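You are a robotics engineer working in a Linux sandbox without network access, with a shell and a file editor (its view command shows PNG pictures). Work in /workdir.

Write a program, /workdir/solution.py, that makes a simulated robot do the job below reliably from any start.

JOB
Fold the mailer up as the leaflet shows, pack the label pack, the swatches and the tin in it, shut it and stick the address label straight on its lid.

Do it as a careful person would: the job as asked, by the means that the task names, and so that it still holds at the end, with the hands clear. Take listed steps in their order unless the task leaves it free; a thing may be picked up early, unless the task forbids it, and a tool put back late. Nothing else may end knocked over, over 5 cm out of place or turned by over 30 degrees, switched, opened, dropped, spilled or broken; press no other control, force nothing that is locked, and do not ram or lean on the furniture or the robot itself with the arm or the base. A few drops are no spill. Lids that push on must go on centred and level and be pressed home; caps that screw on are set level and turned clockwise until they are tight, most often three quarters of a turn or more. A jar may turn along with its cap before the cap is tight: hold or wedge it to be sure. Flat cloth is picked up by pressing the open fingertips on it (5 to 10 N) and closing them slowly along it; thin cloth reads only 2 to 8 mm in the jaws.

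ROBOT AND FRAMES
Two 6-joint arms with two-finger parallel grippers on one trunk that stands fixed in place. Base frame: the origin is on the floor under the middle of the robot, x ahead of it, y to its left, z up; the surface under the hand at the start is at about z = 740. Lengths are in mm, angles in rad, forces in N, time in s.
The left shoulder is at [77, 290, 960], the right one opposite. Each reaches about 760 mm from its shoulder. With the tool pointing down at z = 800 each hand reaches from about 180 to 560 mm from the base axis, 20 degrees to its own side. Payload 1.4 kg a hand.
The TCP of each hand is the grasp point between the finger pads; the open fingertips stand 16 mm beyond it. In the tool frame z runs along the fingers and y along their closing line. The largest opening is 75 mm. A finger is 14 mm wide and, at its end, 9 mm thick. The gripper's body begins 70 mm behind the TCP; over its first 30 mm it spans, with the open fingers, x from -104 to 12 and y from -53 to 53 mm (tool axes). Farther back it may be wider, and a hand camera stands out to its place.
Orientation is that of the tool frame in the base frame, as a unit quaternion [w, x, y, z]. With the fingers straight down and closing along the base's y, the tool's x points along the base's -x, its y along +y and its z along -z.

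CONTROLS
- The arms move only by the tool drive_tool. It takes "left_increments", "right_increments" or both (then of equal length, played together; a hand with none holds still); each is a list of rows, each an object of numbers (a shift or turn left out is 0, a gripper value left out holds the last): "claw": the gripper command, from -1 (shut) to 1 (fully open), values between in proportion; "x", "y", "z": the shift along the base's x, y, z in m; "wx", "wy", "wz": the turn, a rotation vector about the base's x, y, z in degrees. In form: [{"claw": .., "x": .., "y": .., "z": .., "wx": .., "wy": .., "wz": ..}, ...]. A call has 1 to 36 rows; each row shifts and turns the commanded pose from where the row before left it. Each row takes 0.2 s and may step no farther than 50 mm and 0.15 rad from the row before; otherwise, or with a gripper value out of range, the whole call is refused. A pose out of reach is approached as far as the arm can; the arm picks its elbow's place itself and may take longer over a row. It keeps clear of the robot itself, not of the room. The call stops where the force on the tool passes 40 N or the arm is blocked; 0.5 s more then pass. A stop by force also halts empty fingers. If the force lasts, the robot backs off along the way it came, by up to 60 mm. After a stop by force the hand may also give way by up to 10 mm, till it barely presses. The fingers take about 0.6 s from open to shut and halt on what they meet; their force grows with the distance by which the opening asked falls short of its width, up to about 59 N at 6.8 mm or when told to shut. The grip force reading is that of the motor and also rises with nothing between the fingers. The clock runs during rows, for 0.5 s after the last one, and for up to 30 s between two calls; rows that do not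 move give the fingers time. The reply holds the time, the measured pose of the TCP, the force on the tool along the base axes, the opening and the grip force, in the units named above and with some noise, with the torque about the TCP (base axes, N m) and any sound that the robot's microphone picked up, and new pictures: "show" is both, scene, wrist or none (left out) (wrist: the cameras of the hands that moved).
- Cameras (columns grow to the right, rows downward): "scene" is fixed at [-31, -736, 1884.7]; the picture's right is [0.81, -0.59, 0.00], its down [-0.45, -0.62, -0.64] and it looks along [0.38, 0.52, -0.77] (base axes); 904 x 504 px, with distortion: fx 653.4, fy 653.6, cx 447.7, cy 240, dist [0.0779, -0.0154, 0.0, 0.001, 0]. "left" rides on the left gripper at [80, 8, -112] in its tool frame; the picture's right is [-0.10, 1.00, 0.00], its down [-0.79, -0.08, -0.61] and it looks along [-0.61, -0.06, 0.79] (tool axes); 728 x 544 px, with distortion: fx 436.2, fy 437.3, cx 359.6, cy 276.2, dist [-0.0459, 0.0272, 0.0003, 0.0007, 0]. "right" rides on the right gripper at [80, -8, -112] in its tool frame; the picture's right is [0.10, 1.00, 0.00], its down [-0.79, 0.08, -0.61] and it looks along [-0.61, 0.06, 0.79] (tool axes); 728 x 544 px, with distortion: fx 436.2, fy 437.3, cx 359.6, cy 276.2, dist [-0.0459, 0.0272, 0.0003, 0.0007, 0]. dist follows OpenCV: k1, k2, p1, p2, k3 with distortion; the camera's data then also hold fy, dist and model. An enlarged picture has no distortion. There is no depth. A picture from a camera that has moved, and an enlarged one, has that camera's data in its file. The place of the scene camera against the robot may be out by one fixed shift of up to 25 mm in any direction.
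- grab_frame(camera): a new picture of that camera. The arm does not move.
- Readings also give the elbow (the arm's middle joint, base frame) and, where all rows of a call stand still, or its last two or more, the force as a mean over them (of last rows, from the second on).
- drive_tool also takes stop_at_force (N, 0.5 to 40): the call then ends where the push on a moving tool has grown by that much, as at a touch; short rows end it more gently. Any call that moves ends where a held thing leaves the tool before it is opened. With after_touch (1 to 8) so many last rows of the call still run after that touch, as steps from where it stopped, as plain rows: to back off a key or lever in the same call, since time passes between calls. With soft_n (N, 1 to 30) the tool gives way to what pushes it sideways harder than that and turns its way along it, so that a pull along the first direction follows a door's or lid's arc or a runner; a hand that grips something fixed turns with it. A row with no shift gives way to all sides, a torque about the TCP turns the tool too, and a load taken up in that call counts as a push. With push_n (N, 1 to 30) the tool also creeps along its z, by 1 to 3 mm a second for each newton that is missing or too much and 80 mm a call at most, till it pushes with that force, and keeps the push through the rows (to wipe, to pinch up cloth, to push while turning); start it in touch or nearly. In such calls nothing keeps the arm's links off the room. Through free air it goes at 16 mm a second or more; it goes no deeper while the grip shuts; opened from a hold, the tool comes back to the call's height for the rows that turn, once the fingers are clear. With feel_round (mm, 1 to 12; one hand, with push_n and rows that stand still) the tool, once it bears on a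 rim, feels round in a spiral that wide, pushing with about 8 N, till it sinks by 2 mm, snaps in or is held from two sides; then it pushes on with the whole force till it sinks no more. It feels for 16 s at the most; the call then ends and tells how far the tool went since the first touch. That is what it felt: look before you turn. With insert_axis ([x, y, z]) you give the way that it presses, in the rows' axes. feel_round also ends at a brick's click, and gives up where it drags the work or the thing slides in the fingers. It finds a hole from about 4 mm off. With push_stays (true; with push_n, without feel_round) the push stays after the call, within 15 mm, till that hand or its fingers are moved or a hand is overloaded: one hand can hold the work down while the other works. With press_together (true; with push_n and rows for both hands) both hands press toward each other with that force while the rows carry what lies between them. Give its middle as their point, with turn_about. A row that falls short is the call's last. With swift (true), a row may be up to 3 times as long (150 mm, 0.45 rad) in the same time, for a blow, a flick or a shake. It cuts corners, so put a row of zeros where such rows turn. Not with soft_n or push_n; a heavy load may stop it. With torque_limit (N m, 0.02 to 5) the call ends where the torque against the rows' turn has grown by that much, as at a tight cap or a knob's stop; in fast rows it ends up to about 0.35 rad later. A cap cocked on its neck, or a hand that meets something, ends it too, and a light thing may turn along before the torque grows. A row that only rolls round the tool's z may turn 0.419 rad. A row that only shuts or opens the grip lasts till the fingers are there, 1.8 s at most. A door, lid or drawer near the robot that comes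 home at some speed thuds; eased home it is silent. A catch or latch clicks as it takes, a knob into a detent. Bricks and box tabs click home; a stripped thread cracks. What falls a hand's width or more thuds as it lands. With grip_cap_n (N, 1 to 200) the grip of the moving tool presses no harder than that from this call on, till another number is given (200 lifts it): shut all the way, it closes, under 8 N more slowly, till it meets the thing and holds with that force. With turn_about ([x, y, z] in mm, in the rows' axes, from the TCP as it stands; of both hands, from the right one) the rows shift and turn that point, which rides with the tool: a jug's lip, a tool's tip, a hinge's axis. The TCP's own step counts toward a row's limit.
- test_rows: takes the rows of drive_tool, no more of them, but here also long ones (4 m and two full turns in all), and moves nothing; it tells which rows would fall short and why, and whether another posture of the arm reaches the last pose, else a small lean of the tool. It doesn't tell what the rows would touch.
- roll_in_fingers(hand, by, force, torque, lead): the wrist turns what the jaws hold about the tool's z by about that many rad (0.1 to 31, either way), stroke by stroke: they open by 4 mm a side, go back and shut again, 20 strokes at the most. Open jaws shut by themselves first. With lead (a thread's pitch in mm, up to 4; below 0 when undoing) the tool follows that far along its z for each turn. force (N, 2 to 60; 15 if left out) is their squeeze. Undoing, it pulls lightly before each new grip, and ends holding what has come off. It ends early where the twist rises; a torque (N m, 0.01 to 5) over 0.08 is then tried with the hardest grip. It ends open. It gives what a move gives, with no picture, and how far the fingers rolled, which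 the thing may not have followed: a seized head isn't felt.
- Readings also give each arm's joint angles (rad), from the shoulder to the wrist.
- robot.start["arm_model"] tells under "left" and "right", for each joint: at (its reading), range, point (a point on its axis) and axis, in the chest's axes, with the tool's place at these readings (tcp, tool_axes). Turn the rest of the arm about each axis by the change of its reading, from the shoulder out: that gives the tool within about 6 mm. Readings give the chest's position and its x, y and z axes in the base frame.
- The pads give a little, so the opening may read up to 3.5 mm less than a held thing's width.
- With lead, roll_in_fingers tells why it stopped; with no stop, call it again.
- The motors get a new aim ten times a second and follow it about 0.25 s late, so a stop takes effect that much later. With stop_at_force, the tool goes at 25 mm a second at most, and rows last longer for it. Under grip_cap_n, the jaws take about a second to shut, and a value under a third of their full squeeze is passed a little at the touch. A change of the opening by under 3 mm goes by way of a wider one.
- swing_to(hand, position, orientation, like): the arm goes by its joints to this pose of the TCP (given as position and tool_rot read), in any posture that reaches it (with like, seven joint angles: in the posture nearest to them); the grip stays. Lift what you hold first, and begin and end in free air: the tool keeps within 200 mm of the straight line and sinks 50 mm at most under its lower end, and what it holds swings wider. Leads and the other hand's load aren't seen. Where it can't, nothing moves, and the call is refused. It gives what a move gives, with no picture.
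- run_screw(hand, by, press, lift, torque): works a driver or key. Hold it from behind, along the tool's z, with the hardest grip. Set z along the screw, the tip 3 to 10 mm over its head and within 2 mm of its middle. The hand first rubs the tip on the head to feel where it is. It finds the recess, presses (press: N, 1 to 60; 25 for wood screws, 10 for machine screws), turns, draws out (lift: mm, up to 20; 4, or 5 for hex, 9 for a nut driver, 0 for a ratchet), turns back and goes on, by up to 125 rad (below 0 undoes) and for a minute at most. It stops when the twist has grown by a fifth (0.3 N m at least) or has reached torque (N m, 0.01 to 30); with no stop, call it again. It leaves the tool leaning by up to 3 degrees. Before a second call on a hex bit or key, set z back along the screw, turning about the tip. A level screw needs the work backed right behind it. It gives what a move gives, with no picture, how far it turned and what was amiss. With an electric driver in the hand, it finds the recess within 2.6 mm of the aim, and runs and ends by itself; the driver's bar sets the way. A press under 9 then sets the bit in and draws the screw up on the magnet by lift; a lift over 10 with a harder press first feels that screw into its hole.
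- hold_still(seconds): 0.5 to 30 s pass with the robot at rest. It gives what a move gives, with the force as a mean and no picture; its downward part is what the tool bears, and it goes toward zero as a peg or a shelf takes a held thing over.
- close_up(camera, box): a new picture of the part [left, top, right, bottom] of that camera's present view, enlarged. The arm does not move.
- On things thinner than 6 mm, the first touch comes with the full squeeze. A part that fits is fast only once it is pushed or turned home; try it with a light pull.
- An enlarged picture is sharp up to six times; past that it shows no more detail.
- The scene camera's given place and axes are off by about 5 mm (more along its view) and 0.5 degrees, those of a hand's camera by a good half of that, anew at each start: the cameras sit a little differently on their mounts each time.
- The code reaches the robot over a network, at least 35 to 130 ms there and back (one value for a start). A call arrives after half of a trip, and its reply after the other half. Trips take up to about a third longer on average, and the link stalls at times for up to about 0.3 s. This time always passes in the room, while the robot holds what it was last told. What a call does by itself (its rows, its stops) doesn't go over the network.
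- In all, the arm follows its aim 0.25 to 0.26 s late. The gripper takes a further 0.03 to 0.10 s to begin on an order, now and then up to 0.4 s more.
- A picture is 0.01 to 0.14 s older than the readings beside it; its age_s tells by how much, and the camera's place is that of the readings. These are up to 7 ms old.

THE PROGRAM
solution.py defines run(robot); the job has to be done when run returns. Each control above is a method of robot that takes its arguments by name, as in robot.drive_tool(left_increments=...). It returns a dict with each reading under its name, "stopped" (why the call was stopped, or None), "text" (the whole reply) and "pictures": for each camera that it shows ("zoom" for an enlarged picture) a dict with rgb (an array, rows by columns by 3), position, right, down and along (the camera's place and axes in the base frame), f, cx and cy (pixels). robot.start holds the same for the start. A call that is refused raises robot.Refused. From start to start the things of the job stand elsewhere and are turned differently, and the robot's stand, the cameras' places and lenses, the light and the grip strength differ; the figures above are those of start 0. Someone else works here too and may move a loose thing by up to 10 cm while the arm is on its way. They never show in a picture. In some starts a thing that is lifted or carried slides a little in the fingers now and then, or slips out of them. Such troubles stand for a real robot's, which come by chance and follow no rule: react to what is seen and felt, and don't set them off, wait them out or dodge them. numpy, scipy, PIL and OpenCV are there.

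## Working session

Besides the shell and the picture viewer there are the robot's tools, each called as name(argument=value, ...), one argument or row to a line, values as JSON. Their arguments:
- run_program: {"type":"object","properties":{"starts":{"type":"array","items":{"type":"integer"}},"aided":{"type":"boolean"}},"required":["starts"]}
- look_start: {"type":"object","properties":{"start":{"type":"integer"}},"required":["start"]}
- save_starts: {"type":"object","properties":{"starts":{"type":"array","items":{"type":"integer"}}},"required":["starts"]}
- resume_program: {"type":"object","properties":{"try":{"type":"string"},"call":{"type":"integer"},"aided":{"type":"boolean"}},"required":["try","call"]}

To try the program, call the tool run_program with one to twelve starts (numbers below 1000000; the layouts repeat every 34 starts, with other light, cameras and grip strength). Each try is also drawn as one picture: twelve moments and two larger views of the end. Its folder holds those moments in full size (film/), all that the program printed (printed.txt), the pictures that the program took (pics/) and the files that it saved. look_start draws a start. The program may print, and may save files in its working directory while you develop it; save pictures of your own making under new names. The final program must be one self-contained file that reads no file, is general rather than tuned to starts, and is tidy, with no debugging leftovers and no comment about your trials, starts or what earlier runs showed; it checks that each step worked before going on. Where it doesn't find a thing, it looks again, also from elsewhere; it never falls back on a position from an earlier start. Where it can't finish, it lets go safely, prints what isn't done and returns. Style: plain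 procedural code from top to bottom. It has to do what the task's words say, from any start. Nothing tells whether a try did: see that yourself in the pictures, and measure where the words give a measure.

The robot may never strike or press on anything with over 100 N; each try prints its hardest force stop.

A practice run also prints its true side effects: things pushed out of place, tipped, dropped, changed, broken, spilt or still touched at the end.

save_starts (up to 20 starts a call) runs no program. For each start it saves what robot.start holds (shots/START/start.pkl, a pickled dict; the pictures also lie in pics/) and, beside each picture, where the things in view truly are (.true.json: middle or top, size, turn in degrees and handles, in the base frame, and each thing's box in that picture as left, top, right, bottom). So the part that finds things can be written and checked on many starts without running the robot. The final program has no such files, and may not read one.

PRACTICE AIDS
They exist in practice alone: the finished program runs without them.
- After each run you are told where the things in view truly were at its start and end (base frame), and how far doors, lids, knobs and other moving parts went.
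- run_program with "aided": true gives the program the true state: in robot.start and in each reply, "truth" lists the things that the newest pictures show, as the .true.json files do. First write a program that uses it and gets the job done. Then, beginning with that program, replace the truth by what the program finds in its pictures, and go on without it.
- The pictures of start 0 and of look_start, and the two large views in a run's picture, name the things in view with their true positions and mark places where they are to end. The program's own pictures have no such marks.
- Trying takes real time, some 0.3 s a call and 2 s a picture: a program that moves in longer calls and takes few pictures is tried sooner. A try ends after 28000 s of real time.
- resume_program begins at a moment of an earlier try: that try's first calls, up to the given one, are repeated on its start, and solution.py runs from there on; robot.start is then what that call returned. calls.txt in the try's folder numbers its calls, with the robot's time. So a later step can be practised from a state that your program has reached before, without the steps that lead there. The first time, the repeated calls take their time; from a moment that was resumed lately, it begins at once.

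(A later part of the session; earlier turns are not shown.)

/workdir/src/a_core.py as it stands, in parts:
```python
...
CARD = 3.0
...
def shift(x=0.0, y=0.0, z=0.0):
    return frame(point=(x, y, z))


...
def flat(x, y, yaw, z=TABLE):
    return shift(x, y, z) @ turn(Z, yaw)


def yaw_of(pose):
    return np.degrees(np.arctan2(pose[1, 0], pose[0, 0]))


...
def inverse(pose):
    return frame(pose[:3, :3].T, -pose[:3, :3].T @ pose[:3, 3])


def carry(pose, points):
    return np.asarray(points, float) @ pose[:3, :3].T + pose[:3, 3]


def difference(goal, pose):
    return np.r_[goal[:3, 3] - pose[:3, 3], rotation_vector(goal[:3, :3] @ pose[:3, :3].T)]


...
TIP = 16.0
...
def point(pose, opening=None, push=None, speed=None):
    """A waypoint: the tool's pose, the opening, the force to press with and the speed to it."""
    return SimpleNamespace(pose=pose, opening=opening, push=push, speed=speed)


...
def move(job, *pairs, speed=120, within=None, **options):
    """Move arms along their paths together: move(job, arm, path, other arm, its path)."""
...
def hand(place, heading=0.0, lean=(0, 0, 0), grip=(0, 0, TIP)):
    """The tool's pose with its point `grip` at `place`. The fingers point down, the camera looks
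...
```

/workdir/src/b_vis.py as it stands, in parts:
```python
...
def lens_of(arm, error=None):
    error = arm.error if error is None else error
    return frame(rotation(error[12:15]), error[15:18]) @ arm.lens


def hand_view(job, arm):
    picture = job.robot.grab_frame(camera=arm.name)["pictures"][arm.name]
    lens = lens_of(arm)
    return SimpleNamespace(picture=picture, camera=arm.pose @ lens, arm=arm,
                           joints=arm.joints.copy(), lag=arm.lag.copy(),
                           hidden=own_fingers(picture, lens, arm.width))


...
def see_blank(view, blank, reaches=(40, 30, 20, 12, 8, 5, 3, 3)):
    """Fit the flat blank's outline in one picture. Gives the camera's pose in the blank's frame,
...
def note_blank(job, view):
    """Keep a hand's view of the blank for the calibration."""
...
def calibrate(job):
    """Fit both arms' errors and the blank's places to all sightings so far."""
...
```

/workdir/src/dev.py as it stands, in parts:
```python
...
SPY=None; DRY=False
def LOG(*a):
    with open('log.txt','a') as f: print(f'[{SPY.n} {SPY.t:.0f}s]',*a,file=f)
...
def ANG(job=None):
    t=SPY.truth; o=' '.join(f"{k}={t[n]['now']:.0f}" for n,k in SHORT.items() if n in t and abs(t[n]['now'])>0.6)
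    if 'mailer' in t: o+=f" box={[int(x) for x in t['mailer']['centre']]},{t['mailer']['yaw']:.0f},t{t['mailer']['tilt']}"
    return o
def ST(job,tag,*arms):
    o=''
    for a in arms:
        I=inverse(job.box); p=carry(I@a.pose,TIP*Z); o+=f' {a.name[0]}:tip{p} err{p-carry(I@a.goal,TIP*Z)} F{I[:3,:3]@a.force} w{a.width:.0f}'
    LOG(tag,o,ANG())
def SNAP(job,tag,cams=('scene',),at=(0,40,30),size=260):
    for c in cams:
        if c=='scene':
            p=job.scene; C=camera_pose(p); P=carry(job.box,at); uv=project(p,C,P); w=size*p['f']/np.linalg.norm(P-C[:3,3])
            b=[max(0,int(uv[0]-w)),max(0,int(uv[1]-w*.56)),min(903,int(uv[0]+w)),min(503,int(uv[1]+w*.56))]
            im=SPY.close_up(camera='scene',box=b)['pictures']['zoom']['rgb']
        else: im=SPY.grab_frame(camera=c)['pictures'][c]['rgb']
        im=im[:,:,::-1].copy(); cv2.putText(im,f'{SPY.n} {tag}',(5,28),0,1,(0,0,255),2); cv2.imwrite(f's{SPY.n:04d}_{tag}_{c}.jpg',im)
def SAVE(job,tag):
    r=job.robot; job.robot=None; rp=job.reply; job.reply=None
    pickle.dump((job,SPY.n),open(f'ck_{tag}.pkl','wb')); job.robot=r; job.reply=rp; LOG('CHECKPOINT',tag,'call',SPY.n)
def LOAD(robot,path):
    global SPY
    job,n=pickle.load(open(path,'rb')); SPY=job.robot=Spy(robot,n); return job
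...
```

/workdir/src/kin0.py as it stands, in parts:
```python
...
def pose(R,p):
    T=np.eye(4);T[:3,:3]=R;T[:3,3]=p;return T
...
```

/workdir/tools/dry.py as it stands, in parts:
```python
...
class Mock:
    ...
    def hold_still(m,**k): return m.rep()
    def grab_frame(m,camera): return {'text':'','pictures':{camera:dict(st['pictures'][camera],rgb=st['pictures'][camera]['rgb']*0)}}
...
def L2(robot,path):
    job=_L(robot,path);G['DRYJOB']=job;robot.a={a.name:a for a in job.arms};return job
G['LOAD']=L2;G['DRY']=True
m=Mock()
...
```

```bash
cd /workdir; cat $(./last)log.txt | cut -c1-140 | sed 's/ box=.*//' | paste - - | sed 's/\t\[[0-9 s]*\]//' 
```

```text
[4 6s] pose  l:tip[-225.2  -49.   117.8] err[-1.9 -1.3 -2.2] F[1.  0.4 1.1] w75  True [-7.4  0.3 10.  -5.  -7.  -1.4]
[6 9s] pose  l:tip[-229.3   20.1   59. ] err[-1.2 -2.  -1. ] F[ 0.5 -0.7  0.8] w75  True [ 1.   0.8  1.8  3.4  7.5 17.1]
[8 14s] pose  l:tip[-104.8  -42.1   67. ] err[-1.3 -2.8 -3. ] F[ 2.1  1.8 -0.5] w75  True [  1.4   3.    7.5  -3.1  -4.6 -11.8]
[10 19s] pose  l:tip[-158.5   54.5   89.8] err[ 1.9 -2.4 -0.2] F[-1.5 -2.6  0.6] w75  True [ 3.3 -2.1  2.3  0.4 -6.5 14.6]
[12 22s] pose  l:tip[-93.8 -36.8  59.8] err[-0.3  1.8 -0.2] F[-3.1 -4.  -0.5] w75  True [  1.8  -7.3  11.6 -14.2   9.3 -11.9]
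[14 26s] pose  l:tip[-292.4  -84.7   98.2] err[-1.4 -2.2 -1.8] F[-0.2  1.2 -0.6] w75  True [-4.   9.6 -3.9 12.7  2.6 -1.5]
[17 32s] pose  r:tip[ 36.3 -31.  117.8] err[ 0.2 -1.5 -2.2] F[ 0.8 -2.6 -0.7] w75  True [ 5.6 -1.5 11.2 -9.2  6.2  2. ]
[19 35s] pose  r:tip[31.8 36.5 59.4] err[ 0.6 -3.7 -0.6] F[-0.3 -0.4  2.1] w75  True [ 4.8 -3.5  7.4  2.9  5.4 12.2]
[21 40s] pose  r:tip[-82.6 -40.2  67.8] err[ 1.  -2.3 -2.2] F[-2.2  2.7 -0.1] w75  True [ 2.7  3.2  3.8  0.3 -2.  -6.8]
[23 45s] pose  r:tip[-41.7  62.   88.2] err[-1.  -3.4 -1.8] F[ 2.8 -2.8  0.3] w75  True [ 4.7  0.   5.5 -1.5 -3.8 12.7]
[25 48s] pose  r:tip[-91.9 -36.3  60.8] err[1.7 2.4 0.8] F[ 4.5 -2.9 -0.9] w75  True [ -1.1 -12.8  18.3 -14.6  11.2 -10.1]
[27 52s] pose  r:tip[108.6 -59.8 101.4] err[ 0.5 -5.2  1.4] F[-0.6  1.2  0. ] w75  True [  3.1 -18.    7.1  19.7   5.3   9.3]
[29 55s] cal 1.9310574073076496 [array([361.8, -91.9, -93.5])] 3.6914174556732178 [-0.6  0.7 -1.2  0.7 -0.6  0.7  0.3 -3.6  0.2  0.1  0.7 -0.9  0.4 -0.2 -0.1  0.5  0.   0.6]
[29 55s] [-0.3  0.2 -0.9 -0.2 -1.8 -0.1 -0.6 -2.8 -0.1 -0.1 -0.7 -0.4 -1.   0.5 -0.   0.7  0.   1.2] CHECKPOINT cal call 29
[30 62s]   l:tip[-56.5   1.2  39.5] err[ 3.5  1.2 -0.5] F[-4.1 -3.  -1.1] w0  trim  l:tip[-61.4  -0.8  11.8] err[-1.4 -0.8  1.8] F[-1.2 -1.7  0.5] w0 
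[36 67s] 6  l:tip[-57.1   5.1  12. ] err[2.9 5.1 6. ] F[0.6 0.8 1.8] w0         [ -5.9  29.9   8.9 -15.4  12.5   1.8]
[37 68s] 4  l:tip[-58.9   4.    7.6] err[1.1 4.  3.6] F[ 0.4 -0.5  0.5] w0         [ -4.4  28.   11.7 -12.   13.    1.1]
[38 69s] 2  l:tip[-60.    3.1   5.9] err[-0.   3.1  3.9] F[2.  1.5 6.7] w0         [ -4.1  30.1  16.4 -15.7  12.6   1.1]
[39 70s] 0  l:tip[-60.1   3.3   5.7] err[-0.1  3.3  5.7] F[ 1.1  0.7 10.4] w0         [ -4.6  34.4  16.5 -18.9   9.8   1.5]
[40 70s] -3  l:tip[-60.1   3.3   5.5] err[-0.1  3.3  8.5] F[ 0.1 -0.2  8.7] w0         [ -3.8  40.2  18.4 -26.6   9.8   4.2]
[41 71s] -6  l:tip[-60.2   3.2   5.4] err[-0.2  3.2 11.4] F[ 1.2 -0.   9.8] w0         [ -3.3  46.6  19.8 -34.2   9.8   5.6]
[42 72s] -12  l:tip[-60.    2.7   5.1] err[-0.   2.7 17.1] F[-3.5 -2.1 10.7] w0         [ -2.5  59.1  22.6 -50.4  12.3   8.1]
[43 73s] -20  l:tip[-60.1   2.7   4.6] err[-0.1  2.7 24.6] F[-2.7 -3.6 13.2] w0         [ -1.2  75.7  25.8 -70.1  12.3  12.1]
[44 74s] -30  l:tip[-60.    2.6   3.9] err[ 0.   2.6 33.9] F[-3.3 -4.5 17.9] w0         [ -0.2  97.1  28.1 -93.6  12.1  16.5]
[46 79s]   r:tip[63.1 -2.8 38.2] err[ 3.1 -2.8 -1.8] F[ 1.7 -2.   0.4] w0  trim  r:tip[60.9 -1.   9.6] err[ 0.9 -1.  -0.4] F[-0.7 -0.3 -1.8] w0 
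[52 85s] 6  r:tip[59.6  2.4  8.4] err[-0.4  2.4  2.4] F[0.2 0.3 1. ] w0         [-10.3  22.7  11.2 -29.5  10.1 -18.8]
[53 85s] 4  r:tip[59.   3.9  6.8] err[-1.   3.9  2.8] F[-1.1 -0.9  3.4] w0         [-10.   25.5  17.5 -19.9   9.5 -15.3]
[54 86s] 2  r:tip[58.9  3.9  6.7] err[-1.1  3.9  4.7] F[-0.6 -0.4  6.9] w0         [-10.2  31.2  26.3 -26.3   9.4 -14.9]
[55 87s] 0  r:tip[59.1  4.   6.5] err[-0.9  4.   6.5] F[-0.7 -0.5  7.5] w0         [ -9.2  36.6  27.6 -32.9   9.5 -13.5]
[56 88s] -3  r:tip[59.2  4.   6.3] err[-0.8  4.   9.3] F[ 0.5 -0.9 11.3] w0         [ -8.4  45.3  29.1 -42.9   9.5 -11.2]
[57 89s] -6  r:tip[59.2  4.   6.2] err[-0.8  4.  12.2] F[ 0.1 -1.5 12.5] w0         [ -8.1  54.2  30.9 -53.5   9.6  -9.9]
[58 90s] -12  r:tip[59.3  4.1  5.9] err[-0.7  4.1 17.9] F[ 1.1 -2.7 17.5] w0         [ -7.9  73.   31.9 -71.1   7.1  -6.6]
[59 90s] -20  r:tip[59.4  4.2  5.5] err[-0.6  4.2 25.5] F[ 1.6 -4.2 25.5] w0         [ -6.4  97.1  35.3 -98.1   7.   -4.6]
[60 91s] -30  r:tip[60.2  2.6  2. ] err[ 0.2  2.6 32. ] F[ 2.4 -6.2 33. ] w0         [  -5.4  117.7   39.4 -132.3    8.4    2.9]
```

```bash
cd /workdir; cat >> src/dev.py <<'E'
def TRUE(job):
    t=SPY.truth; m=t['mailer']; P=[];Q=[]
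    loc={'front wall':(0,-59),'back wall':(0,59),'left outer wall':(-98.3,0),'right outer wall':(98.3,0)}
    return flat(*m['centre'][:2],m['yaw'])
def SEE(job,*arms):
    job.placings.append(np.array([*job.box[:2,3],yaw_of(job.box)]))
    ok=[note_blank(job,hand_view(job,a)) for a in arms]
    if not DRY: LOG('see',ok,calibrate(job),job.placings[-1],ANG())
E
cat > src/x2.py <<'E'
def run(robot):
    job=LOAD(robot,'/workdir/runs/010_start7/ck_cal.pkl'); L,R=job.arms
    SPY.grab_frame(camera='scene')
    g=hand((20,0,CARD),136)
    move(job,R,[shift(z=40)@job.box@g,point(shift(z=3)@job.box@g,speed=60),point(job.box@g,push=(0,0,-8),speed=20)],speed=200); ST(job,'press',R)
    goal=flat(365,0,-90)
    move(job,R,point(goal@g,push=(0,0,-8)),speed=60); ST(job,'dragged',R)
    job.box=goal
    move(job,R,[point(goal@g,speed=20),shift(z=60)@goal@g])
    SEE(job,R)
    SPY.grab_frame(camera='scene')
    B=job.box
    g=hand((50,0,CARD),136,(12,-12,0))
    F=lambda u,z:B@hand((u,0,z),90,(-45,0,0),(0,17,TIP))
    move(job,R,[point(shift(z=30)@B@g,0),point(shift(z=3)@B@g,speed=60),point(B@g,push=(0,0,-10),speed=20)],L,[point(F(-245,40),30),point(F(-240,10),speed=60)]); ST(job,'hold',R,L)
    SAVE(job,'hold')
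    dn=(0,0,-2)
    move(job,L,point(F(-238,1),push=dn),speed=20); ST(job,'down',L); SNAP(job,'down',['left'])
    for u in(-232,-226,-220,-212):
        move(job,L,point(F(u,1),push=dn),speed=20); ST(job,u,L)
    SNAP(job,'pushed',['left'])
    for u,z in((-212,4),(-212,8),(-210,14),(-205,24),(-195,30)):
        move(job,L,point(F(u,z)),speed=20); ST(job,(u,z),L)
    SNAP(job,'lifted',['left','scene'])
E
cat > tools/sheet.py <<'E'
import sys,glob,cv2,numpy as np,os
d=os.environ.get('D') or sorted(glob.glob('/workdir/runs/*/'))[-1]
pats=sys.argv[2:] or ['s0*.jpg','s1*.jpg'];cols=int(sys.argv[1]) if len(sys.argv)>1 else 3
fs=sorted(set(f for p in pats for f in glob.glob(os.path.join(d,p))));W=int(os.environ.get('W',1500))//cols;H=int(W*.66)
def fit(i):
    s=min(W/i.shape[1],H/i.shape[0]);i=cv2.resize(i,None,fx=s,fy=s,interpolation=cv2.INTER_AREA)[:H,:W];o=np.zeros((H,W,3),np.uint8);o[:i.shape[0],:i.shape[1]]=i;return o
ims=[fit(cv2.imread(f)) for f in fs]
while len(ims)%cols: ims.append(ims[0]*0)
cv2.imwrite('/workdir/v/a.png',np.vstack([np.hstack(ims[i:i+cols]) for i in range(0,len(ims),cols)]));print(len(fs))
E
./mk x2.py; python3 tools/dry.py 7
```

```text
[31 0s]    !! hands 134 table -162 LIMIT right j3 0.05
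[31 3s] press  r:tip[-134.4  -13.  -177.4] err[-154.4  -13.  -180.4] F[0. 0. 0.] w75 
[32 3s]    !! hands 152 table -162 LIMIT right j3 0.05
[32 5s] dragged  r:tip[-155.7  -43.5 -178.9] err[ -83.8  -42.2 -181.9] F[0. 0. 0.] w75 
[33 5s]    !! hands 93 table -149 LIMIT right j3 0.05
[36 7s]    !! hands -7 table -142 LIMIT right j3 0.05
--
[36 10s] CHECKPOINT hold call 36
[37 10s]    !! hands -3 table -142
[37 11s] down  l:tip[-226.4    0.7    9.7] err[-0.4  0.7 -3.3] F[0. 0. 0.] w30 
[39 11s]    !! hands -8 table -142
[39 12s] -232  l:tip[-220.5   -1.2    7.2] err[-0.5 -1.2 -5.9] F[0. 0. 0.] w30 
[40 12s]    !! hands -12 table -142
[40 13s] -226  l:tip[-215.1    0.2    9.1] err[-1.1  0.2 -3.9] F[0. 0. 0.] w30 
[41 13s]    !! hands -15 table -142
[41 14s] -220  l:tip[-209.3   -0.     8.9] err[-1.4 -0.  -4.1] F[0. 0. 0.] w30 
[42 14s]    !! hands -18 table -142
[42 15s] -212  l:tip[-201.7   -0.2    8.6] err[-1.7 -0.2 -4.4] F[0. 0. 0.] w30 
[44 15s]    !! hands -13 table -142
[44 16s] (-212, 4)  l:tip[-199.9   -1.    15.8] err[ 0.1 -1.  -0.3] F[0. 0. 0.] w30 
[45 16s]    !! hands -10 table -142
[45 17s] (-212, 8)  l:tip[-199.8   -1.2   19.7] err[ 0.1 -1.2 -0.3] F[0. 0. 0.] w30 
[46 17s]    !! hands -9 table -142
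[46 18s] (-210, 14)  l:tip[-197.9   -0.5   25.9] err[ 0.  -0.5 -0.1] F[0. 0. 0.] w30 
[47 18s]    !! hands -10 table -142
[47 19s] (-205, 24)  l:tip[-193.   -0.   36.] err[-0. -0. -0.] F[0. 0. 0.] w30 
[48 19s]    !! hands -12 table -142
[48 20s] (-195, 30)  l:tip[-183.   -0.   42.] err[ 0. -0.  0.] F[0. 0. 0.] w30 
time 20.199999999999985
```

```bash
cd /workdir; sed -i "s/robot.a={a.name:a for a in job.arms};return job/robot.a={a.name:a for a in job.arms};robot.sync();return job/" tools/dry.py; python3 tools/dry.py 7
```

```text
[31 0s]    !! hands 256 table 2
[31 3s] press  r:tip[ 22.4  -2.7 -12. ] err[  2.4  -2.7 -15. ] F[0. 0. 0.] w75 
[32 3s]    !! hands 173 table -1
[32 5s] dragged  r:tip[-66.9  -3.9 -17.2] err[  5.   -2.7 -20.2] F[0. 0. 0.] w75 
[33 5s]    !! hands 158 table 3
[48 20s] (-195, 30)  l:tip[-183.   -0.   42.] err[ 0. -0.  0.] F[0. 0. 0.] w30 
time 20.199999999999985
```

resume_program(
  try="runs/010_start7",
  call=29,
  aided=true,
)

```text
start 7: the program ran to its end; ended at 83 s after 21 calls; force stops 0; side effects: sample box is still touched; picture: runs/011_start7/film.png
truly, at the start (base frame, mm): mailer middle [362.0, -96.0, 741.0], turned -94.0 degrees; label pack middle [389.0, 230.0, 748.0], turned -74.0 degrees; mailer inside top [366.0, -96.0, 743.0], turned -94.0 degrees; address label middle [540.0, -438.0, 815.0], turned -63.0 degrees; mailer left front ear middle [282.0, 31.0, 741.0], turned to -0.0 degrees (shut 90.0, open 0.0); mailer right outer wall middle [353.0, -226.0, 741.0], turned to -0.0 degrees (shut 90.0, open 0.0); mailer right wall top middle [351.0, -260.0, 741.0], turned to 0.0 degrees (shut 90.0, open 0.0); mailer right front ear middle [265.0, -210.0, 741.0], turned to -0.0 degrees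 (shut 90.0, open 0.0); mailer left outer wall middle [372.0, 34.0, 741.0], turned to -0.0 degrees (shut 90.0, open 0.0); mailer right back ear middle [443.0, -223.0, 741.0], turned to 0.0 degrees (shut 90.0, open 0.0); mailer left wall top middle [374.0, 69.0, 741.0], turned to 0.0 degrees (shut 90.0, open 0.0); mailer right inner wall middle [348.0, -295.0, 741.0], turned to 0.0 degrees (shut 90.0, open 0.0); mailer left inner wall middle [377.0, 103.0, 741.0], turned to 0.0 degrees (shut 90.0, open 0.0); mailer front wall middle [272.0, -89.0, 741.0], turned to 0.0 degrees (shut 90.0, open 0.0); mailer back wall middle [453.0, -102.0, 741.0], turned to -0.0 degrees (shut 90.0, open 0.0); mailer left back ear middle [460.0, 19.0, 741.0], turned to 0.0 degrees (shut 90.0, open 0.0)
truly, at the end (base frame, mm): mailer middle [353.0, -49.0, 741.0], turned -103.0 degrees; label pack middle [394.0, 228.0, 748.0], turned -81.0 degrees; mailer inside top [357.0, -50.0, 743.0], turned -103.0 degrees; swatches middle [363.0, 394.0, 748.0], turned -22.0 degrees; tin middle [265.0, -374.0, 748.0], turned 79.0 degrees; address label middle [540.0, -438.0, 815.0], turned -63.0 degrees; mailer left inner wall middle [399.0, 145.0, 742.0], turned to 0.0 degrees (shut 90.0, open 0.0); mailer left wall top middle [391.0, 112.0, 742.0], turned to -0.0 degrees (shut 90.0, open 0.0); mailer right outer wall middle [323.0, -175.0, 741.0], turned to 0.0 degrees (shut 90.0, open 0.0); mailer left outer wall middle [383.0, 78.0, 742.0], turned to 0.0 degrees (shut 90.0, open 0.0); mailer right front ear middle [238.0, -146.0, 742.0], turned to 0.0 degrees (shut 90.0, open 0.0); mailer front wall middle [265.0, -28.0, 742.0], turned to 0.1 degrees (shut 90.0, open 0.0); mailer right wall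 top middle [315.0, -209.0, 742.0], turned to -0.0 degrees (shut 90.0, open 0.0); mailer right back ear middle [412.0, -187.0, 741.0], turned to 0.0 degrees (shut 90.0, open 0.0); mailer back wall middle [441.0, -70.0, 741.0], turned to 0.0 degrees (shut 90.0, open 0.0); mailer left front ear middle [295.0, 90.0, 742.0], turned to 0.0 degrees (shut 90.0, open 0.0)
truly, parts that move: mailer left front ear turns from 90 (shut) to 0 (open) degrees: -0 at the start, -0 to -0 on the way, 0 at the end; mailer right outer wall turns from 90 (shut) to 0 (open) degrees: -0 at the start, -0 to 0.1 on the way, 0 at the end; mailer right wall top turns from 90 (shut) to 0 (open) degrees: 0 at the start, 0 to 0 on the way, -0 at the end; mailer right front ear turns from 90 (shut) to 0 (open) degrees: -0 at the start, -0 to -0 on the way, 0 at the end; mailer left outer wall turns from 90 (shut) to 0 (open) degrees: -0 at the start, -0 to -0 on the way, 0 at the end; mailer right back ear turns from 90 (shut) to 0 (open) degrees: 0 at the start, 0 to 0 on the way, 0 at the end; mailer left wall top turns from 90 (shut) to 0 (open) degrees: 0 at the start, 0 to 0 on the way, -0 at the end; mailer right inner wall turns from 90 (shut) to 0 (open) degrees: 0 at the start, 0 to 0 on the way, -0 at the end
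```

```bash
cd /workdir; cat $(./last)log.txt | cut -c1-190; python3 tools/sheet.py 2
```

```text
[31 59s] press  r:tip[21.6 -1.9  5. ] err[ 1.6 -1.9  2. ] F[ 0.1  0.9 11.9] w75  box=[362, -96, 741],-94,t0
[32 61s] dragged  r:tip[-43.7 -10.6   5.9] err[28.3 -9.3  2.9] F[ 5.9 -1.7  7.3] w75  box=[353, -51, 741],-102,t0
[34 62s] see [True] 1.8757652380860603 [ 352.8  -42.1 -103.1]  box=[353, -47, 741],-104,t0
[36 72s] hold  r:tip[57.7 -4.2  5.4] err[ 7.7 -4.2  2.4] F[ 0.7 -1.3 19.7] w0 l:tip[-228.1   -0.9   35.1] err[-0.1 -0.9 13.1] F[-3.  -0.2  6.7] w30  box=[353, -49, 741],-103,t0
[36 72s] CHECKPOINT hold call 36
[37 73s] down  l:tip[-221.8    2.9   33.7] err[ 4.2  2.9 20.7] F[-2.1  0.  10. ] w30  box=[353, -49, 741],-103,t0
[39 74s] -232  l:tip[-215.     4.5   27.4] err[ 5.   4.5 14.4] F[-3.6  3.   5.3] w30  box=[353, -49, 741],-103,t0
[40 75s] -226  l:tip[-211.5    5.9   27.1] err[ 2.5  5.9 14.1] F[-1.5  4.1  5.7] w30  box=[353, -49, 741],-103,t0
[41 76s] -220  l:tip[-207.9    4.6   21.7] err[0.1 4.6 8.7] F[-3.   2.1  2.7] w30  box=[353, -49, 741],-103,t0
[42 77s] -212  l:tip[-206.8    4.7   21.2] err[-6.9  4.7  8.2] F[-6.3  2.5  4.3] w30  box=[353, -49, 741],-103,t0
[44 78s] (-212, 4)  l:tip[-202.7    3.2   22.5] err[-2.7  3.2  6.5] F[-1.4  1.4 -0.2] w30  box=[353, -49, 741],-103,t0
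[45 79s] (-212, 8)  l:tip[-197.3   -1.2   24. ] err[ 2.7 -1.2  4. ] F[-1.1  1.4 -1.4] w30  box=[353, -49, 741],-103,t0
[46 80s] (-210, 14)  l:tip[-195.1   -5.5   25.6] err[ 2.9 -5.5 -0.5] F[-1.2  2.7 -1.7] w30  box=[353, -49, 741],-103,t0
[47 81s] (-205, 24)  l:tip[-190.9   -4.6   35.6] err[ 2.1 -4.6 -0.4] F[-1.6  1.6 -2. ] w30  box=[353, -49, 741],-103,t0
[48 82s] (-195, 30)  l:tip[-180.7    0.1   40.6] err[ 2.3  0.1 -1.5] F[-1.9  3.8 -1.3] w30  box=[353, -49, 741],-103,t0
4
```

View /workdir/v/a.png

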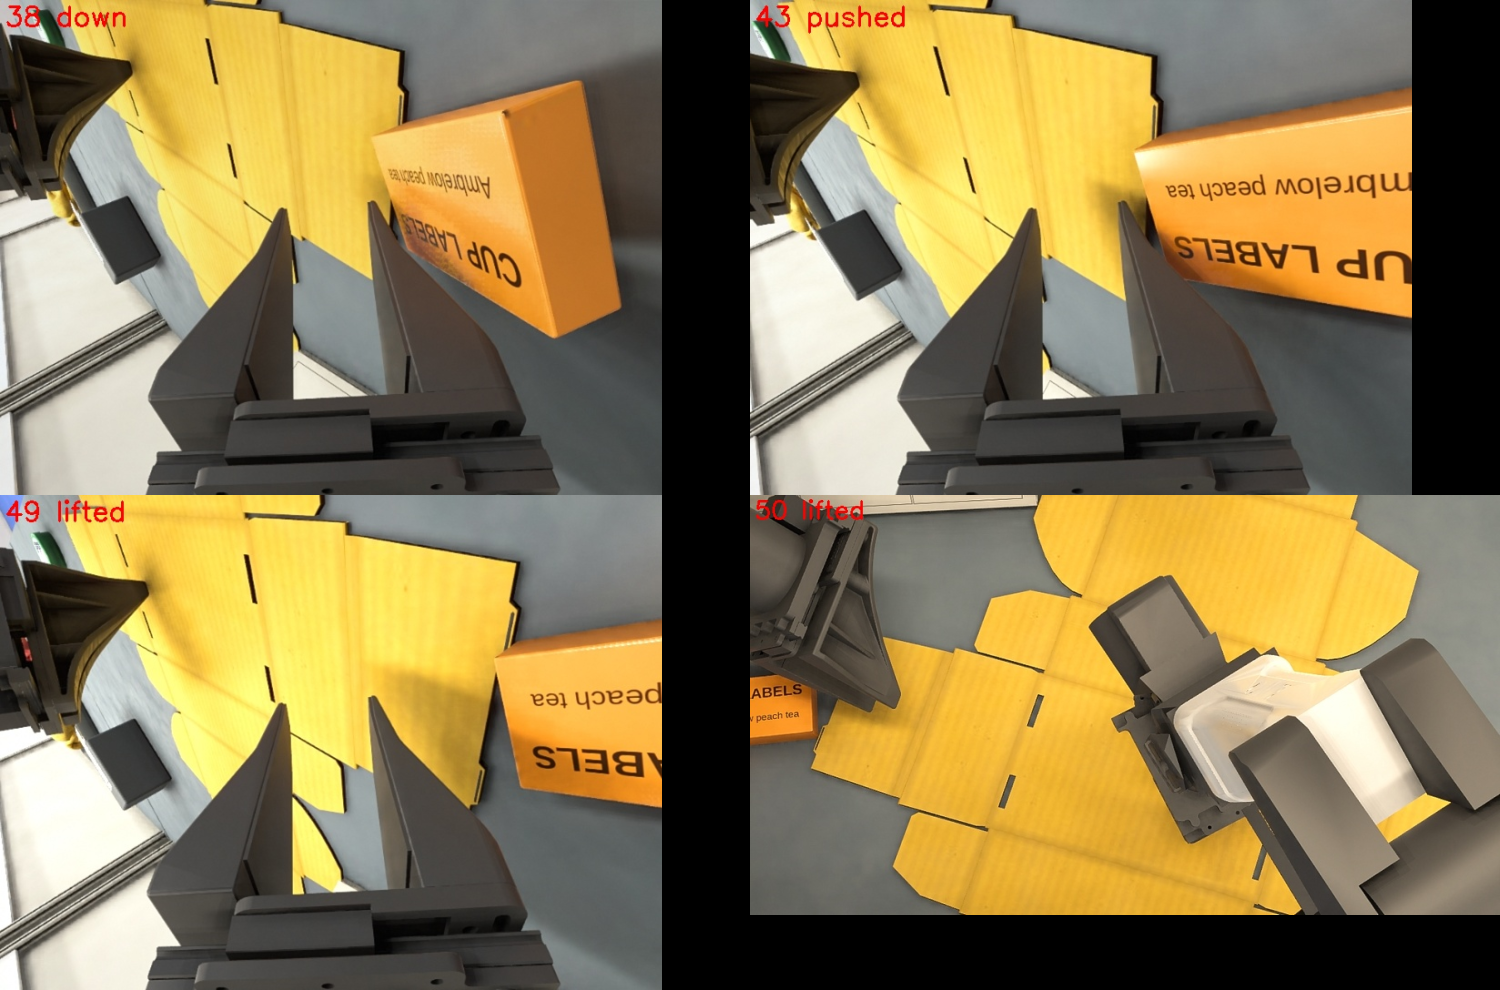

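```bash
cd /workdir; python3 - <<'E'
s=open('/workdir/src/x2.py').read()
a=s.index("    g=hand((20,0,CARD),136)");b=s.index("    B=job.box")
s=s[:a]+s[b:]
s=s.replace("push=(0,0,-10)","push=(0,0,-8)").replace("SNAP(job,'down',['left'])","")
open('/workdir/src/x2.py','w').write(s)
E
./mk x2.py
```

```text
(no output)
```

resume_program(
  try="runs/010_start7",
  call=29,
  aided=true,
)

```text
start 7: the program ran to its end; ended at 70 s after 15 calls; force stops 0; side effects: sample box is still touched; picture: runs/012_start7/film.png
truly, at the start (base frame, mm): mailer middle [362.0, -96.0, 741.0], turned -94.0 degrees; label pack middle [389.0, 230.0, 748.0], turned -74.0 degrees; mailer inside top [366.0, -96.0, 743.0], turned -94.0 degrees; address label middle [540.0, -438.0, 815.0], turned -63.0 degrees; mailer left front ear middle [282.0, 31.0, 741.0], turned to -0.0 degrees (shut 90.0, open 0.0); mailer right outer wall middle [353.0, -226.0, 741.0], turned to -0.0 degrees (shut 90.0, open 0.0); mailer right wall top middle [351.0, -260.0, 741.0], turned to 0.0 degrees (shut 90.0, open 0.0); mailer right front ear middle [265.0, -210.0, 741.0], turned to -0.0 degrees (shut 90.0, open 0.0); mailer left outer wall middle [372.0, 34.0, 741.0], turned to -0.0 degrees (shut 90.0, open 0.0); mailer right back ear middle [443.0, -223.0, 741.0], turned to 0.0 degrees (shut 90.0, open 0.0); mailer left wall top middle [374.0, 69.0, 741.0], turned to 0.0 degrees (shut 90.0, open 0.0); mailer right inner wall middle [348.0, -295.0, 741.0], turned to 0.0 degrees (shut 90.0, open 0.0); mailer left inner wall middle [377.0, 103.0, 741.0], turned to 0.0 degrees (shut 90.0, open 0.0); mailer front wall middle [272.0, -89.0, 741.0], turned to 0.0 degrees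 (shut 90.0, open 0.0); mailer back wall middle [453.0, -102.0, 741.0], turned to -0.0 degrees (shut 90.0, open 0.0); mailer left back ear middle [460.0, 19.0, 741.0], turned to 0.0 degrees (shut 90.0, open 0.0)
truly, at the end (base frame, mm): mailer middle [362.0, -96.0, 741.0], turned -94.0 degrees; label pack middle [389.0, 230.0, 748.0], turned -74.0 degrees; mailer inside top [366.0, -96.0, 743.0], turned -94.0 degrees; swatches middle [363.0, 394.0, 748.0], turned -22.0 degrees; tin middle [265.0, -374.0, 748.0], turned 79.0 degrees; address label middle [540.0, -438.0, 815.0], turned -63.0 degrees; mailer left inner wall middle [377.0, 103.0, 742.0], turned to 0.0 degrees (shut 90.0, open 0.0); mailer left wall top middle [374.0, 69.0, 742.0], turned to -0.0 degrees (shut 90.0, open 0.0); mailer right outer wall middle [353.0, -226.0, 741.0], turned to 0.0 degrees (shut 90.0, open 0.0); mailer left outer wall middle [372.0, 34.0, 742.0], turned to 0.0 degrees (shut 90.0, open 0.0); mailer front wall middle [272.0, -89.0, 741.0], turned to 0.0 degrees (shut 90.0, open 0.0); mailer right front ear middle [265.0, -210.0, 742.0], turned to 0.0 degrees (shut 90.0, open 0.0); mailer right wall top middle [351.0, -260.0, 742.0], turned to -0.0 degrees (shut 90.0, open 0.0); mailer back wall middle [453.0, -102.0, 741.0], turned to 0.0 degrees (shut 90.0, open 0.0); mailer right back ear middle [443.0, -223.0, 741.0], turned to 0.0 degrees (shut 90.0, open 0.0); mailer left front ear middle [282.0, 31.0, 742.0], turned to 0.0 degrees (shut 90.0, open 0.0)
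truly, parts that move: mailer left front ear turns from 90 (shut) to 0 (open) degrees: -0 at the start, -0 to -0 on the way, 0 at the end; mailer right outer wall turns from 90 (shut) to 0 (open) degrees: -0 at the start, -0 to -0 on the way, 0 at the end; mailer right wall top turns from 90 (shut) to 0 (open) degrees: 0 at the start, 0 to 0 on the way, -0 at the end; mailer right front ear turns from 90 (shut) to 0 (open) degrees: -0 at the start, -0 to -0 on the way, 0 at the end; mailer left outer wall turns from 90 (shut) to 0 (open) degrees: -0 at the start, -0 to -0 on the way, 0 at the end; mailer right back ear turns from 90 (shut) to 0 (open) degrees: 0 at the start, 0 to 0 on the way, 0 at the end; mailer left wall top turns from 90 (shut) to 0 (open) degrees: 0 at the start, 0 to 0 on the way, -0 at the end; mailer right inner wall turns from 90 (shut) to 0 (open) degrees: 0 at the start, 0 to 0 on the way, -0 at the end
```

```bash
cd /workdir; cat $(./last)log.txt | cut -c1-190; W=1200 python3 tools/sheet.py 3
```

```text
[31 59s] hold  r:tip[54.  -6.6  6.2] err[ 4.  -6.6  3.2] F[ 0.8 -1.3 18.2] w0 l:tip[-227.9   -3.5   21.5] err[ 0.  -3.5 -0.5] F[-0.3 -0.3  0.4] w30  box=[362, -96, 741],-94,t0
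[31 59s] CHECKPOINT hold call 31
[32 60s] down  l:tip[-227.4   -1.3   18.8] err[-1.5 -1.3  5.7] F[-4.8 -0.7  8.1] w30  box=[362, -96, 741],-94,t0
[33 62s] -232  l:tip[-226.5   -1.1   18.6] err[-6.5 -1.1  5.6] F[-5.7 -0.2  6.1] w30  box=[362, -96, 741],-94,t0
[34 62s] -226  l:tip[-225.7   -0.7   18.8] err[-11.7  -0.7   5.8] F[-8.7  1.7  9.5] w30  box=[362, -96, 741],-94,t0
[35 64s] -220  l:tip[-224.4   -0.9   18.2] err[-16.4  -0.9   5.2] F[-10.1   1.2   9.2] w30  box=[362, -96, 741],-94,t0
[36 65s] -212  l:tip[-222.9   -0.6   18. ] err[-22.9  -0.6   5. ] F[-11.2  -0.2  10.5] w30  box=[362, -96, 741],-94,t0
[38 66s] (-212, 4)  l:tip[-209.9   -0.5   18.2] err[-10.   -0.5   2.2] F[-5.5  2.9  4.3] w30  box=[362, -96, 741],-94,t0
[39 66s] (-212, 8)  l:tip[-210.    -0.6   18.5] err[-10.   -0.6  -1.5] F[-3.2  1.7  2.2] w30  box=[362, -96, 741],-94,t0
[40 68s] (-210, 14)  l:tip[-210.    -0.7   19.2] err[-12.   -0.7  -6.8] F[-4.2  1.5  0. ] w31  box=[362, -96, 741],-94,t0
[41 69s] (-205, 24)  l:tip[-197.4   -2.9   29.7] err[-4.4 -2.9 -6.3] F[ 0.4  1.6 -1.4] w30  box=[362, -96, 741],-94,t0
[42 70s] (-195, 30)  l:tip[-187.2   -1.7   34.7] err[-4.2 -1.7 -7.3] F[-0.1  0.9 -1.3] w30  box=[362, -96, 741],-94,t0
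3
```

View /workdir/v/a.png

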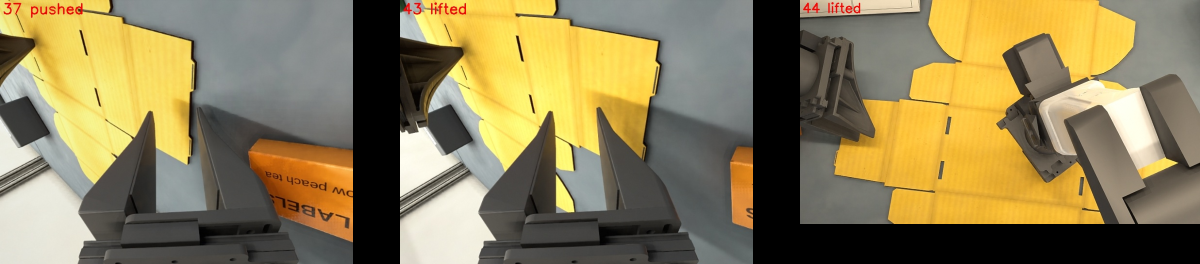

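```bash
cd /workdir; cat >> src/dev.py <<'E'
_tr=take_readings
def take_readings(job,reply):
    _tr(job,reply)
    with open('rec.pkl','ab') as f:
        for a in job.arms:
            if hasattr(a,'command') and a.name+'_moment' in reply: pickle.dump((SPY.n,a.name,a.command.copy(),a.aim.copy(),a.joints.copy(),a.lag.copy(),a.push.copy(),a.force.copy(),np.array(reply[a.name+'_moment']),a.pose.copy()),f)
E
cat > src/x3.py <<'E'
def run(robot):
    job=LOAD(robot,'/workdir/runs/010_start7/ck_cal.pkl'); L,R=job.arms
    B=job.box
    out=[]
    for hd,lean,w in((90,(0,0,0),0),(90,(-15,0,0),0),(90,(-30,0,0),0),(90,(-45,0,0),0),(90,(-60,0,0),0),(90,(-45,0,0),30),(90,(0,0,0),30),(0,(0,0,0),0),(0,(-20,0,0),0),(0,(-45,0,0),0),(0,(15,0,0),0)):
        F=lambda z:B@hand((-150,10,z+CARD),hd,lean,(0,w/2*(lean[0]!=0),TIP))
        move(job,L,[point(F(30),w),point(F(12),speed=40),point(F(-3),speed=15)],speed=200)
        v=hand_view(job,L);cam,W,sh=see_blank(v,B,(12,8,5,3,3))
        T=cam@inverse(lens_of(L));M=inverse(B)@L.pose
        g=(0,w/2*(lean[0]!=0),TIP)
        LOG(hd,lean,w,'model',carry(M,g)-(-150,10,CARD),'pnp',carry(T,g)-(-150,10,CARD),round(sh,2),L.force,np.degrees(difference(M,inverse(B)@F(0))[3:]))
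        move(job,L,F(30))
E
./mk x3.py;python3 tools/dry.py 7
```

```text
[40 15s] 90 (-45, 0, 0) 0 model [-1.  -0.2 -3.3] pnp [-1.  -0.2 -3.3] 0.0 [0 0 0] [ 0. -0.
[42 16s]    !! hands 342 table -8
[61 46s] 0 (15, 0, 0) 0 model [-0.2  0.2 -2.9] pnp [-0.2  0.2 -2.9] 0.0 [0 0 0] [ 0.1  0.1 -0. ]
time 47.2000000000001
```

resume_program(
  try="runs/010_start7",
  call=29,
)

```text
start 7: the program ran to its end; ended at 107 s after 33 calls; force stops 0; side effects: none; picture: runs/013_start7/film.png
truly, at the start (base frame, mm): mailer middle [362.0, -96.0, 741.0], turned -94.0 degrees; label pack middle [389.0, 230.0, 748.0], turned -74.0 degrees; mailer inside top [366.0, -96.0, 743.0], turned -94.0 degrees; address label middle [540.0, -438.0, 815.0], turned -63.0 degrees; mailer left front ear middle [282.0, 31.0, 741.0], turned to -0.0 degrees (shut 90.0, open 0.0); mailer right outer wall middle [353.0, -226.0, 741.0], turned to -0.0 degrees (shut 90.0, open 0.0); mailer right wall top middle [351.0, -260.0, 741.0], turned to 0.0 degrees (shut 90.0, open 0.0); mailer right front ear middle [265.0, -210.0, 741.0], turned to -0.0 degrees (shut 90.0, open 0.0); mailer left outer wall middle [372.0, 34.0, 741.0], turned to -0.0 degrees (shut 90.0, open 0.0); mailer right back ear middle [443.0, -223.0, 741.0], turned to 0.0 degrees (shut 90.0, open 0.0); mailer left wall top middle [374.0, 69.0, 741.0], turned to 0.0 degrees (shut 90.0, open 0.0); mailer right inner wall middle [348.0, -295.0, 741.0], turned to 0.0 degrees (shut 90.0, open 0.0); mailer left inner wall middle [377.0, 103.0, 741.0], turned to 0.0 degrees (shut 90.0, open 0.0); mailer front wall middle [272.0, -89.0, 741.0], turned to 0.0 degrees (shut 90.0, open 0.0); mailer back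 wall middle [453.0, -102.0, 741.0], turned to -0.0 degrees (shut 90.0, open 0.0); mailer left back ear middle [460.0, 19.0, 741.0], turned to 0.0 degrees (shut 90.0, open 0.0)
truly, at the end (base frame, mm): mailer middle [363.0, -111.0, 742.0], turned -94.0 degrees; label pack middle [389.0, 230.0, 748.0], turned -74.0 degrees; mailer inside top [367.0, -111.0, 743.0], turned -94.0 degrees; swatches middle [363.0, 394.0, 748.0], turned -22.0 degrees; tin middle [265.0, -374.0, 748.0], turned 79.0 degrees; address label middle [540.0, -438.0, 815.0], turned -63.0 degrees; mailer left wall top middle [374.0, 54.0, 742.0], turned to 0.0 degrees (shut 90.0, open 0.0); mailer left outer wall middle [372.0, 19.0, 742.0], turned to -0.0 degrees (shut 90.0, open 0.0); mailer left inner wall middle [376.0, 88.0, 742.0], turned to 0.2 degrees (shut 90.0, open 0.0); mailer left back ear middle [460.0, 5.0, 742.0], turned to 0.0 degrees (shut 90.0, open 0.0); mailer left front ear middle [282.0, 16.0, 742.0], turned to -0.0 degrees (shut 90.0, open 0.0); mailer left lid wing middle [550.0, -12.0, 742.0], turned to 0.0 degrees (shut 90.0, open 0.0); mailer back wall middle [454.0, -116.0, 742.0], turned to -0.0 degrees (shut 90.0, open 0.0); mailer right inner wall middle [351.0, -309.0, 742.0], turned to -0.0 degrees (shut 90.0, open 0.0); mailer front wall middle [273.0, -105.0, 742.0], turned to 0.0 degrees (shut 90.0, open 0.0); mailer right wall top middle [353.0, -275.0, 742.0], turned to -0.0 degrees (shut 90.0, open 0.0)
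truly, parts that move: mailer left front ear turns from 90 (shut) to 0 (open) degrees: -0 at the start, -0 to -0 on the way, -0 at the end; mailer right outer wall turns from 90 (shut) to 0 (open) degrees: -0 at the start, -0 to -0 on the way, 0 at the end; mailer right wall top turns from 90 (shut) to 0 (open) degrees: 0 at the start, 0 to 0 on the way, -0 at the end; mailer right front ear turns from 90 (shut) to 0 (open) degrees: -0 at the start, -0 to -0 on the way, -0 at the end; mailer left outer wall turns from 90 (shut) to 0 (open) degrees: -0 at the start, -0 to -0 on the way, -0 at the end; mailer right back ear turns from 90 (shut) to 0 (open) degrees: 0 at the start, 0 to 0 on the way, 0 at the end; mailer left wall top turns from 90 (shut) to 0 (open) degrees: 0 at the start, -0.1 to 0.1 on the way, 0 at the end; mailer right inner wall turns from 90 (shut) to 0 (open) degrees: 0 at the start, 0 to 0 on the way, -0 at the end
```

```bash
cd /workdir; cat $(./last)log.txt | cut -c1-190; ls $(./last)pics | tail -3
```

```text
[31 60s] 90 (0, 0, 0) 0 model [ 2.4 -0.8  1.8] pnp [ 2.  -3.2  1.6] 0.97 [-0.2  0.4  4.3] [0.3 0.4 0.6]
[34 64s] 90 (-15, 0, 0) 0 model [ 0.8 -0.4  3.4] pnp [-1.5 -2.1  3.1] 0.97 [ 0.2 -0.3  4.3] [ 0.  -0.6 -0.5]
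[37 68s] 90 (-30, 0, 0) 0 model [0.7 1.1 4.8] pnp [-4.8 -0.5  4.1] 0.9 [0.9 1.8 5.8] [ 0.7 -1.  -0.6]
[40 72s] 90 (-45, 0, 0) 0 model [ 1.7 -5.2  6.2] pnp [-6.2 -7.3  5.7] 0.9 [-1.2  2.6  5.9] [-0.5 -2.2 -0.9]
[43 76s] 90 (-60, 0, 0) 0 model [2.9 2.2 7.9] pnp [-6.6 -2.8  6.9] 0.59 [-1.9  1.3  4.2] [-0.5 -1.9  0.2]
[46 80s] 90 (-45, 0, 0) 30 model [ 4.  -1.6  8. ] pnp [-10.1  -4.5   6.6] 0.91 [-0.9  2.8  8.9] [-1.1 -0.7  0.8]
[49 85s] 90 (0, 0, 0) 30 model [2.  0.3 1.7] pnp [-10.5  -0.8   2. ] 0.88 [ 2.  -0.4  6.7] [0.4 0.4 0.6]
[52 91s] 0 (0, 0, 0) 0 model [0.8 0.2 1.5] pnp [-11.1  -1.    1.5] 0.99 [-0.1  0.2  4.3] [ 0.4  0.4 -0.5]
[55 95s] 0 (-20, 0, 0) 0 model [-0.4 -2.3  3.8] pnp [-13.2  -3.8   3.9] 1.0 [0.2 0.5 6.5] [ 0.1 -0.2 -0.4]
[58 99s] 0 (-45, 0, 0) 0 model [3.5 1.8 5.6] pnp [-13.3  -2.    5.9] 0.86 [-0.8  1.   6.2] [ 1.2 -1.5 -0.9]
[61 106s] 0 (15, 0, 0) 0 model [ 0.2 -0.6  3.4] pnp [-7.3 -2.3  3.2] 0.55 [-2.2  1.8  6. ] [0.8 0.4 0.4]
075_left.png
079_left.json
079_left.png
```

```bash
cd /workdir
cat > src/x4.py <<'E'
def run(robot):
    job=LOAD(robot,'/workdir/runs/010_start7/ck_cal.pkl'); L,R=job.arms
    SPY.grab_frame(camera='scene')
    B=job.box
    g=hand((60,20,CARD+3),150,(12,-12,0))
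    F=lambda v,z,a=8:B@hand((-50,v,z),0,(0,-a,0),(0,-15,TIP))
    move(job,R,[point(shift(z=30)@B@g,0),point(shift(z=3)@B@g,speed=60),point(B@g,push=(0,0,-6),speed=20)],L,[point(F(-128,40),30),point(F(-128,10),speed=40)]); ST(job,'hold',R,L)
    move(job,L,F(-128,-1),speed=15); ST(job,'down',L)
    move(job,L,F(-112,0),speed=20); ST(job,'pre',L); SNAP(job,'pushed',['left'])
    def arc(a,r): return (-59-r*np.cos(np.radians(a)),2+r*np.sin(np.radians(a)))
    for a in(3,8,15,25,35,45):
        move(job,L,F(*arc(a,53)),speed=15); ST(job,a,L)
        if a in(15,45): SNAP(job,a,['left'])
    SAVE(job,'up')
    for v in(-85,-75,-62):
        move(job,L,F(v,38),speed=20); ST(job,v,L)
    SNAP(job,'up',['left','scene'])
    move(job,L,F(-130,38),speed=40); ST(job,'rel',L)
    SPY.hold_still(seconds=5); ST(job,'rel5',L)
    SNAP(job,'rel',['left'])
E
./mk x4.py;python3 tools/dry.py 7
```

```text
[32 6s] down  l:tip[ -50.  -112.8    1.1] err[-0.   0.3  0. ] F[0. 0. 0.] w30 
[33 6s]    !! hands 11 table 38
[33 8s] pre  l:tip[-50.4 -96.4   2.3] err[-0.4  0.7  0.2] F[0. 0. 0.] w30 
[35 8s]    !! hands 11 table 40
[35 9s] 3  l:tip[-50.4 -96.4   7.1] err[-0.4  0.7  0.2] F[0. 0. 0.] w30 
[36 9s]    !! hands 13 table 41
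[36 10s] 8  l:tip[-50.4 -95.9  11.7] err[-0.4  0.8  0.2] F[0. 0. 0.] w30 
[37 10s]    !! hands 15 table 41
[37 11s] 15  l:tip[-50.5 -94.4  18.1] err[-0.5  0.9  0.3] F[0. 0. 0.] w30 
[39 11s]    !! hands 10 table 41
[39 12s] 25  l:tip[-50.7 -91.   26.8] err[-0.7  1.2  0.3] F[0. 0. 0.] w30 
[40 12s]    !! hands 3 table 41
[40 14s] 35  l:tip[-50.9 -86.1  34.9] err[-0.9  1.5  0.4] F[0. 0. 0.] w30 
[41 14s]    !! hands -5 table 41
--
[42 15s] CHECKPOINT up call 42
[43 15s]    !! hands -16 table 41
[43 16s] -85  l:tip[-50.  -70.1  40.1] err[-0.  0. -0.] F[0. 0. 0.] w30 
[44 16s]    !! hands -25 table 41
[44 18s] -75  l:tip[-50.1 -60.2  40.1] err[-0.1 -0.   0. ] F[0. 0. 0.] w30 
[45 18s]    !! hands -37 table 41
[45 19s] -62  l:tip[-50.1 -47.2  40.1] err[-0.1 -0.   0. ] F[0. 0. 0.] w30 
[48 19s]    !! hands -28 table 41
[49 21s] rel5  l:tip[ -50.  -115.1   40.1] err[ 0. -0.  0.] F[0. 0. 0.] w30 
time 21.399999999999977
```

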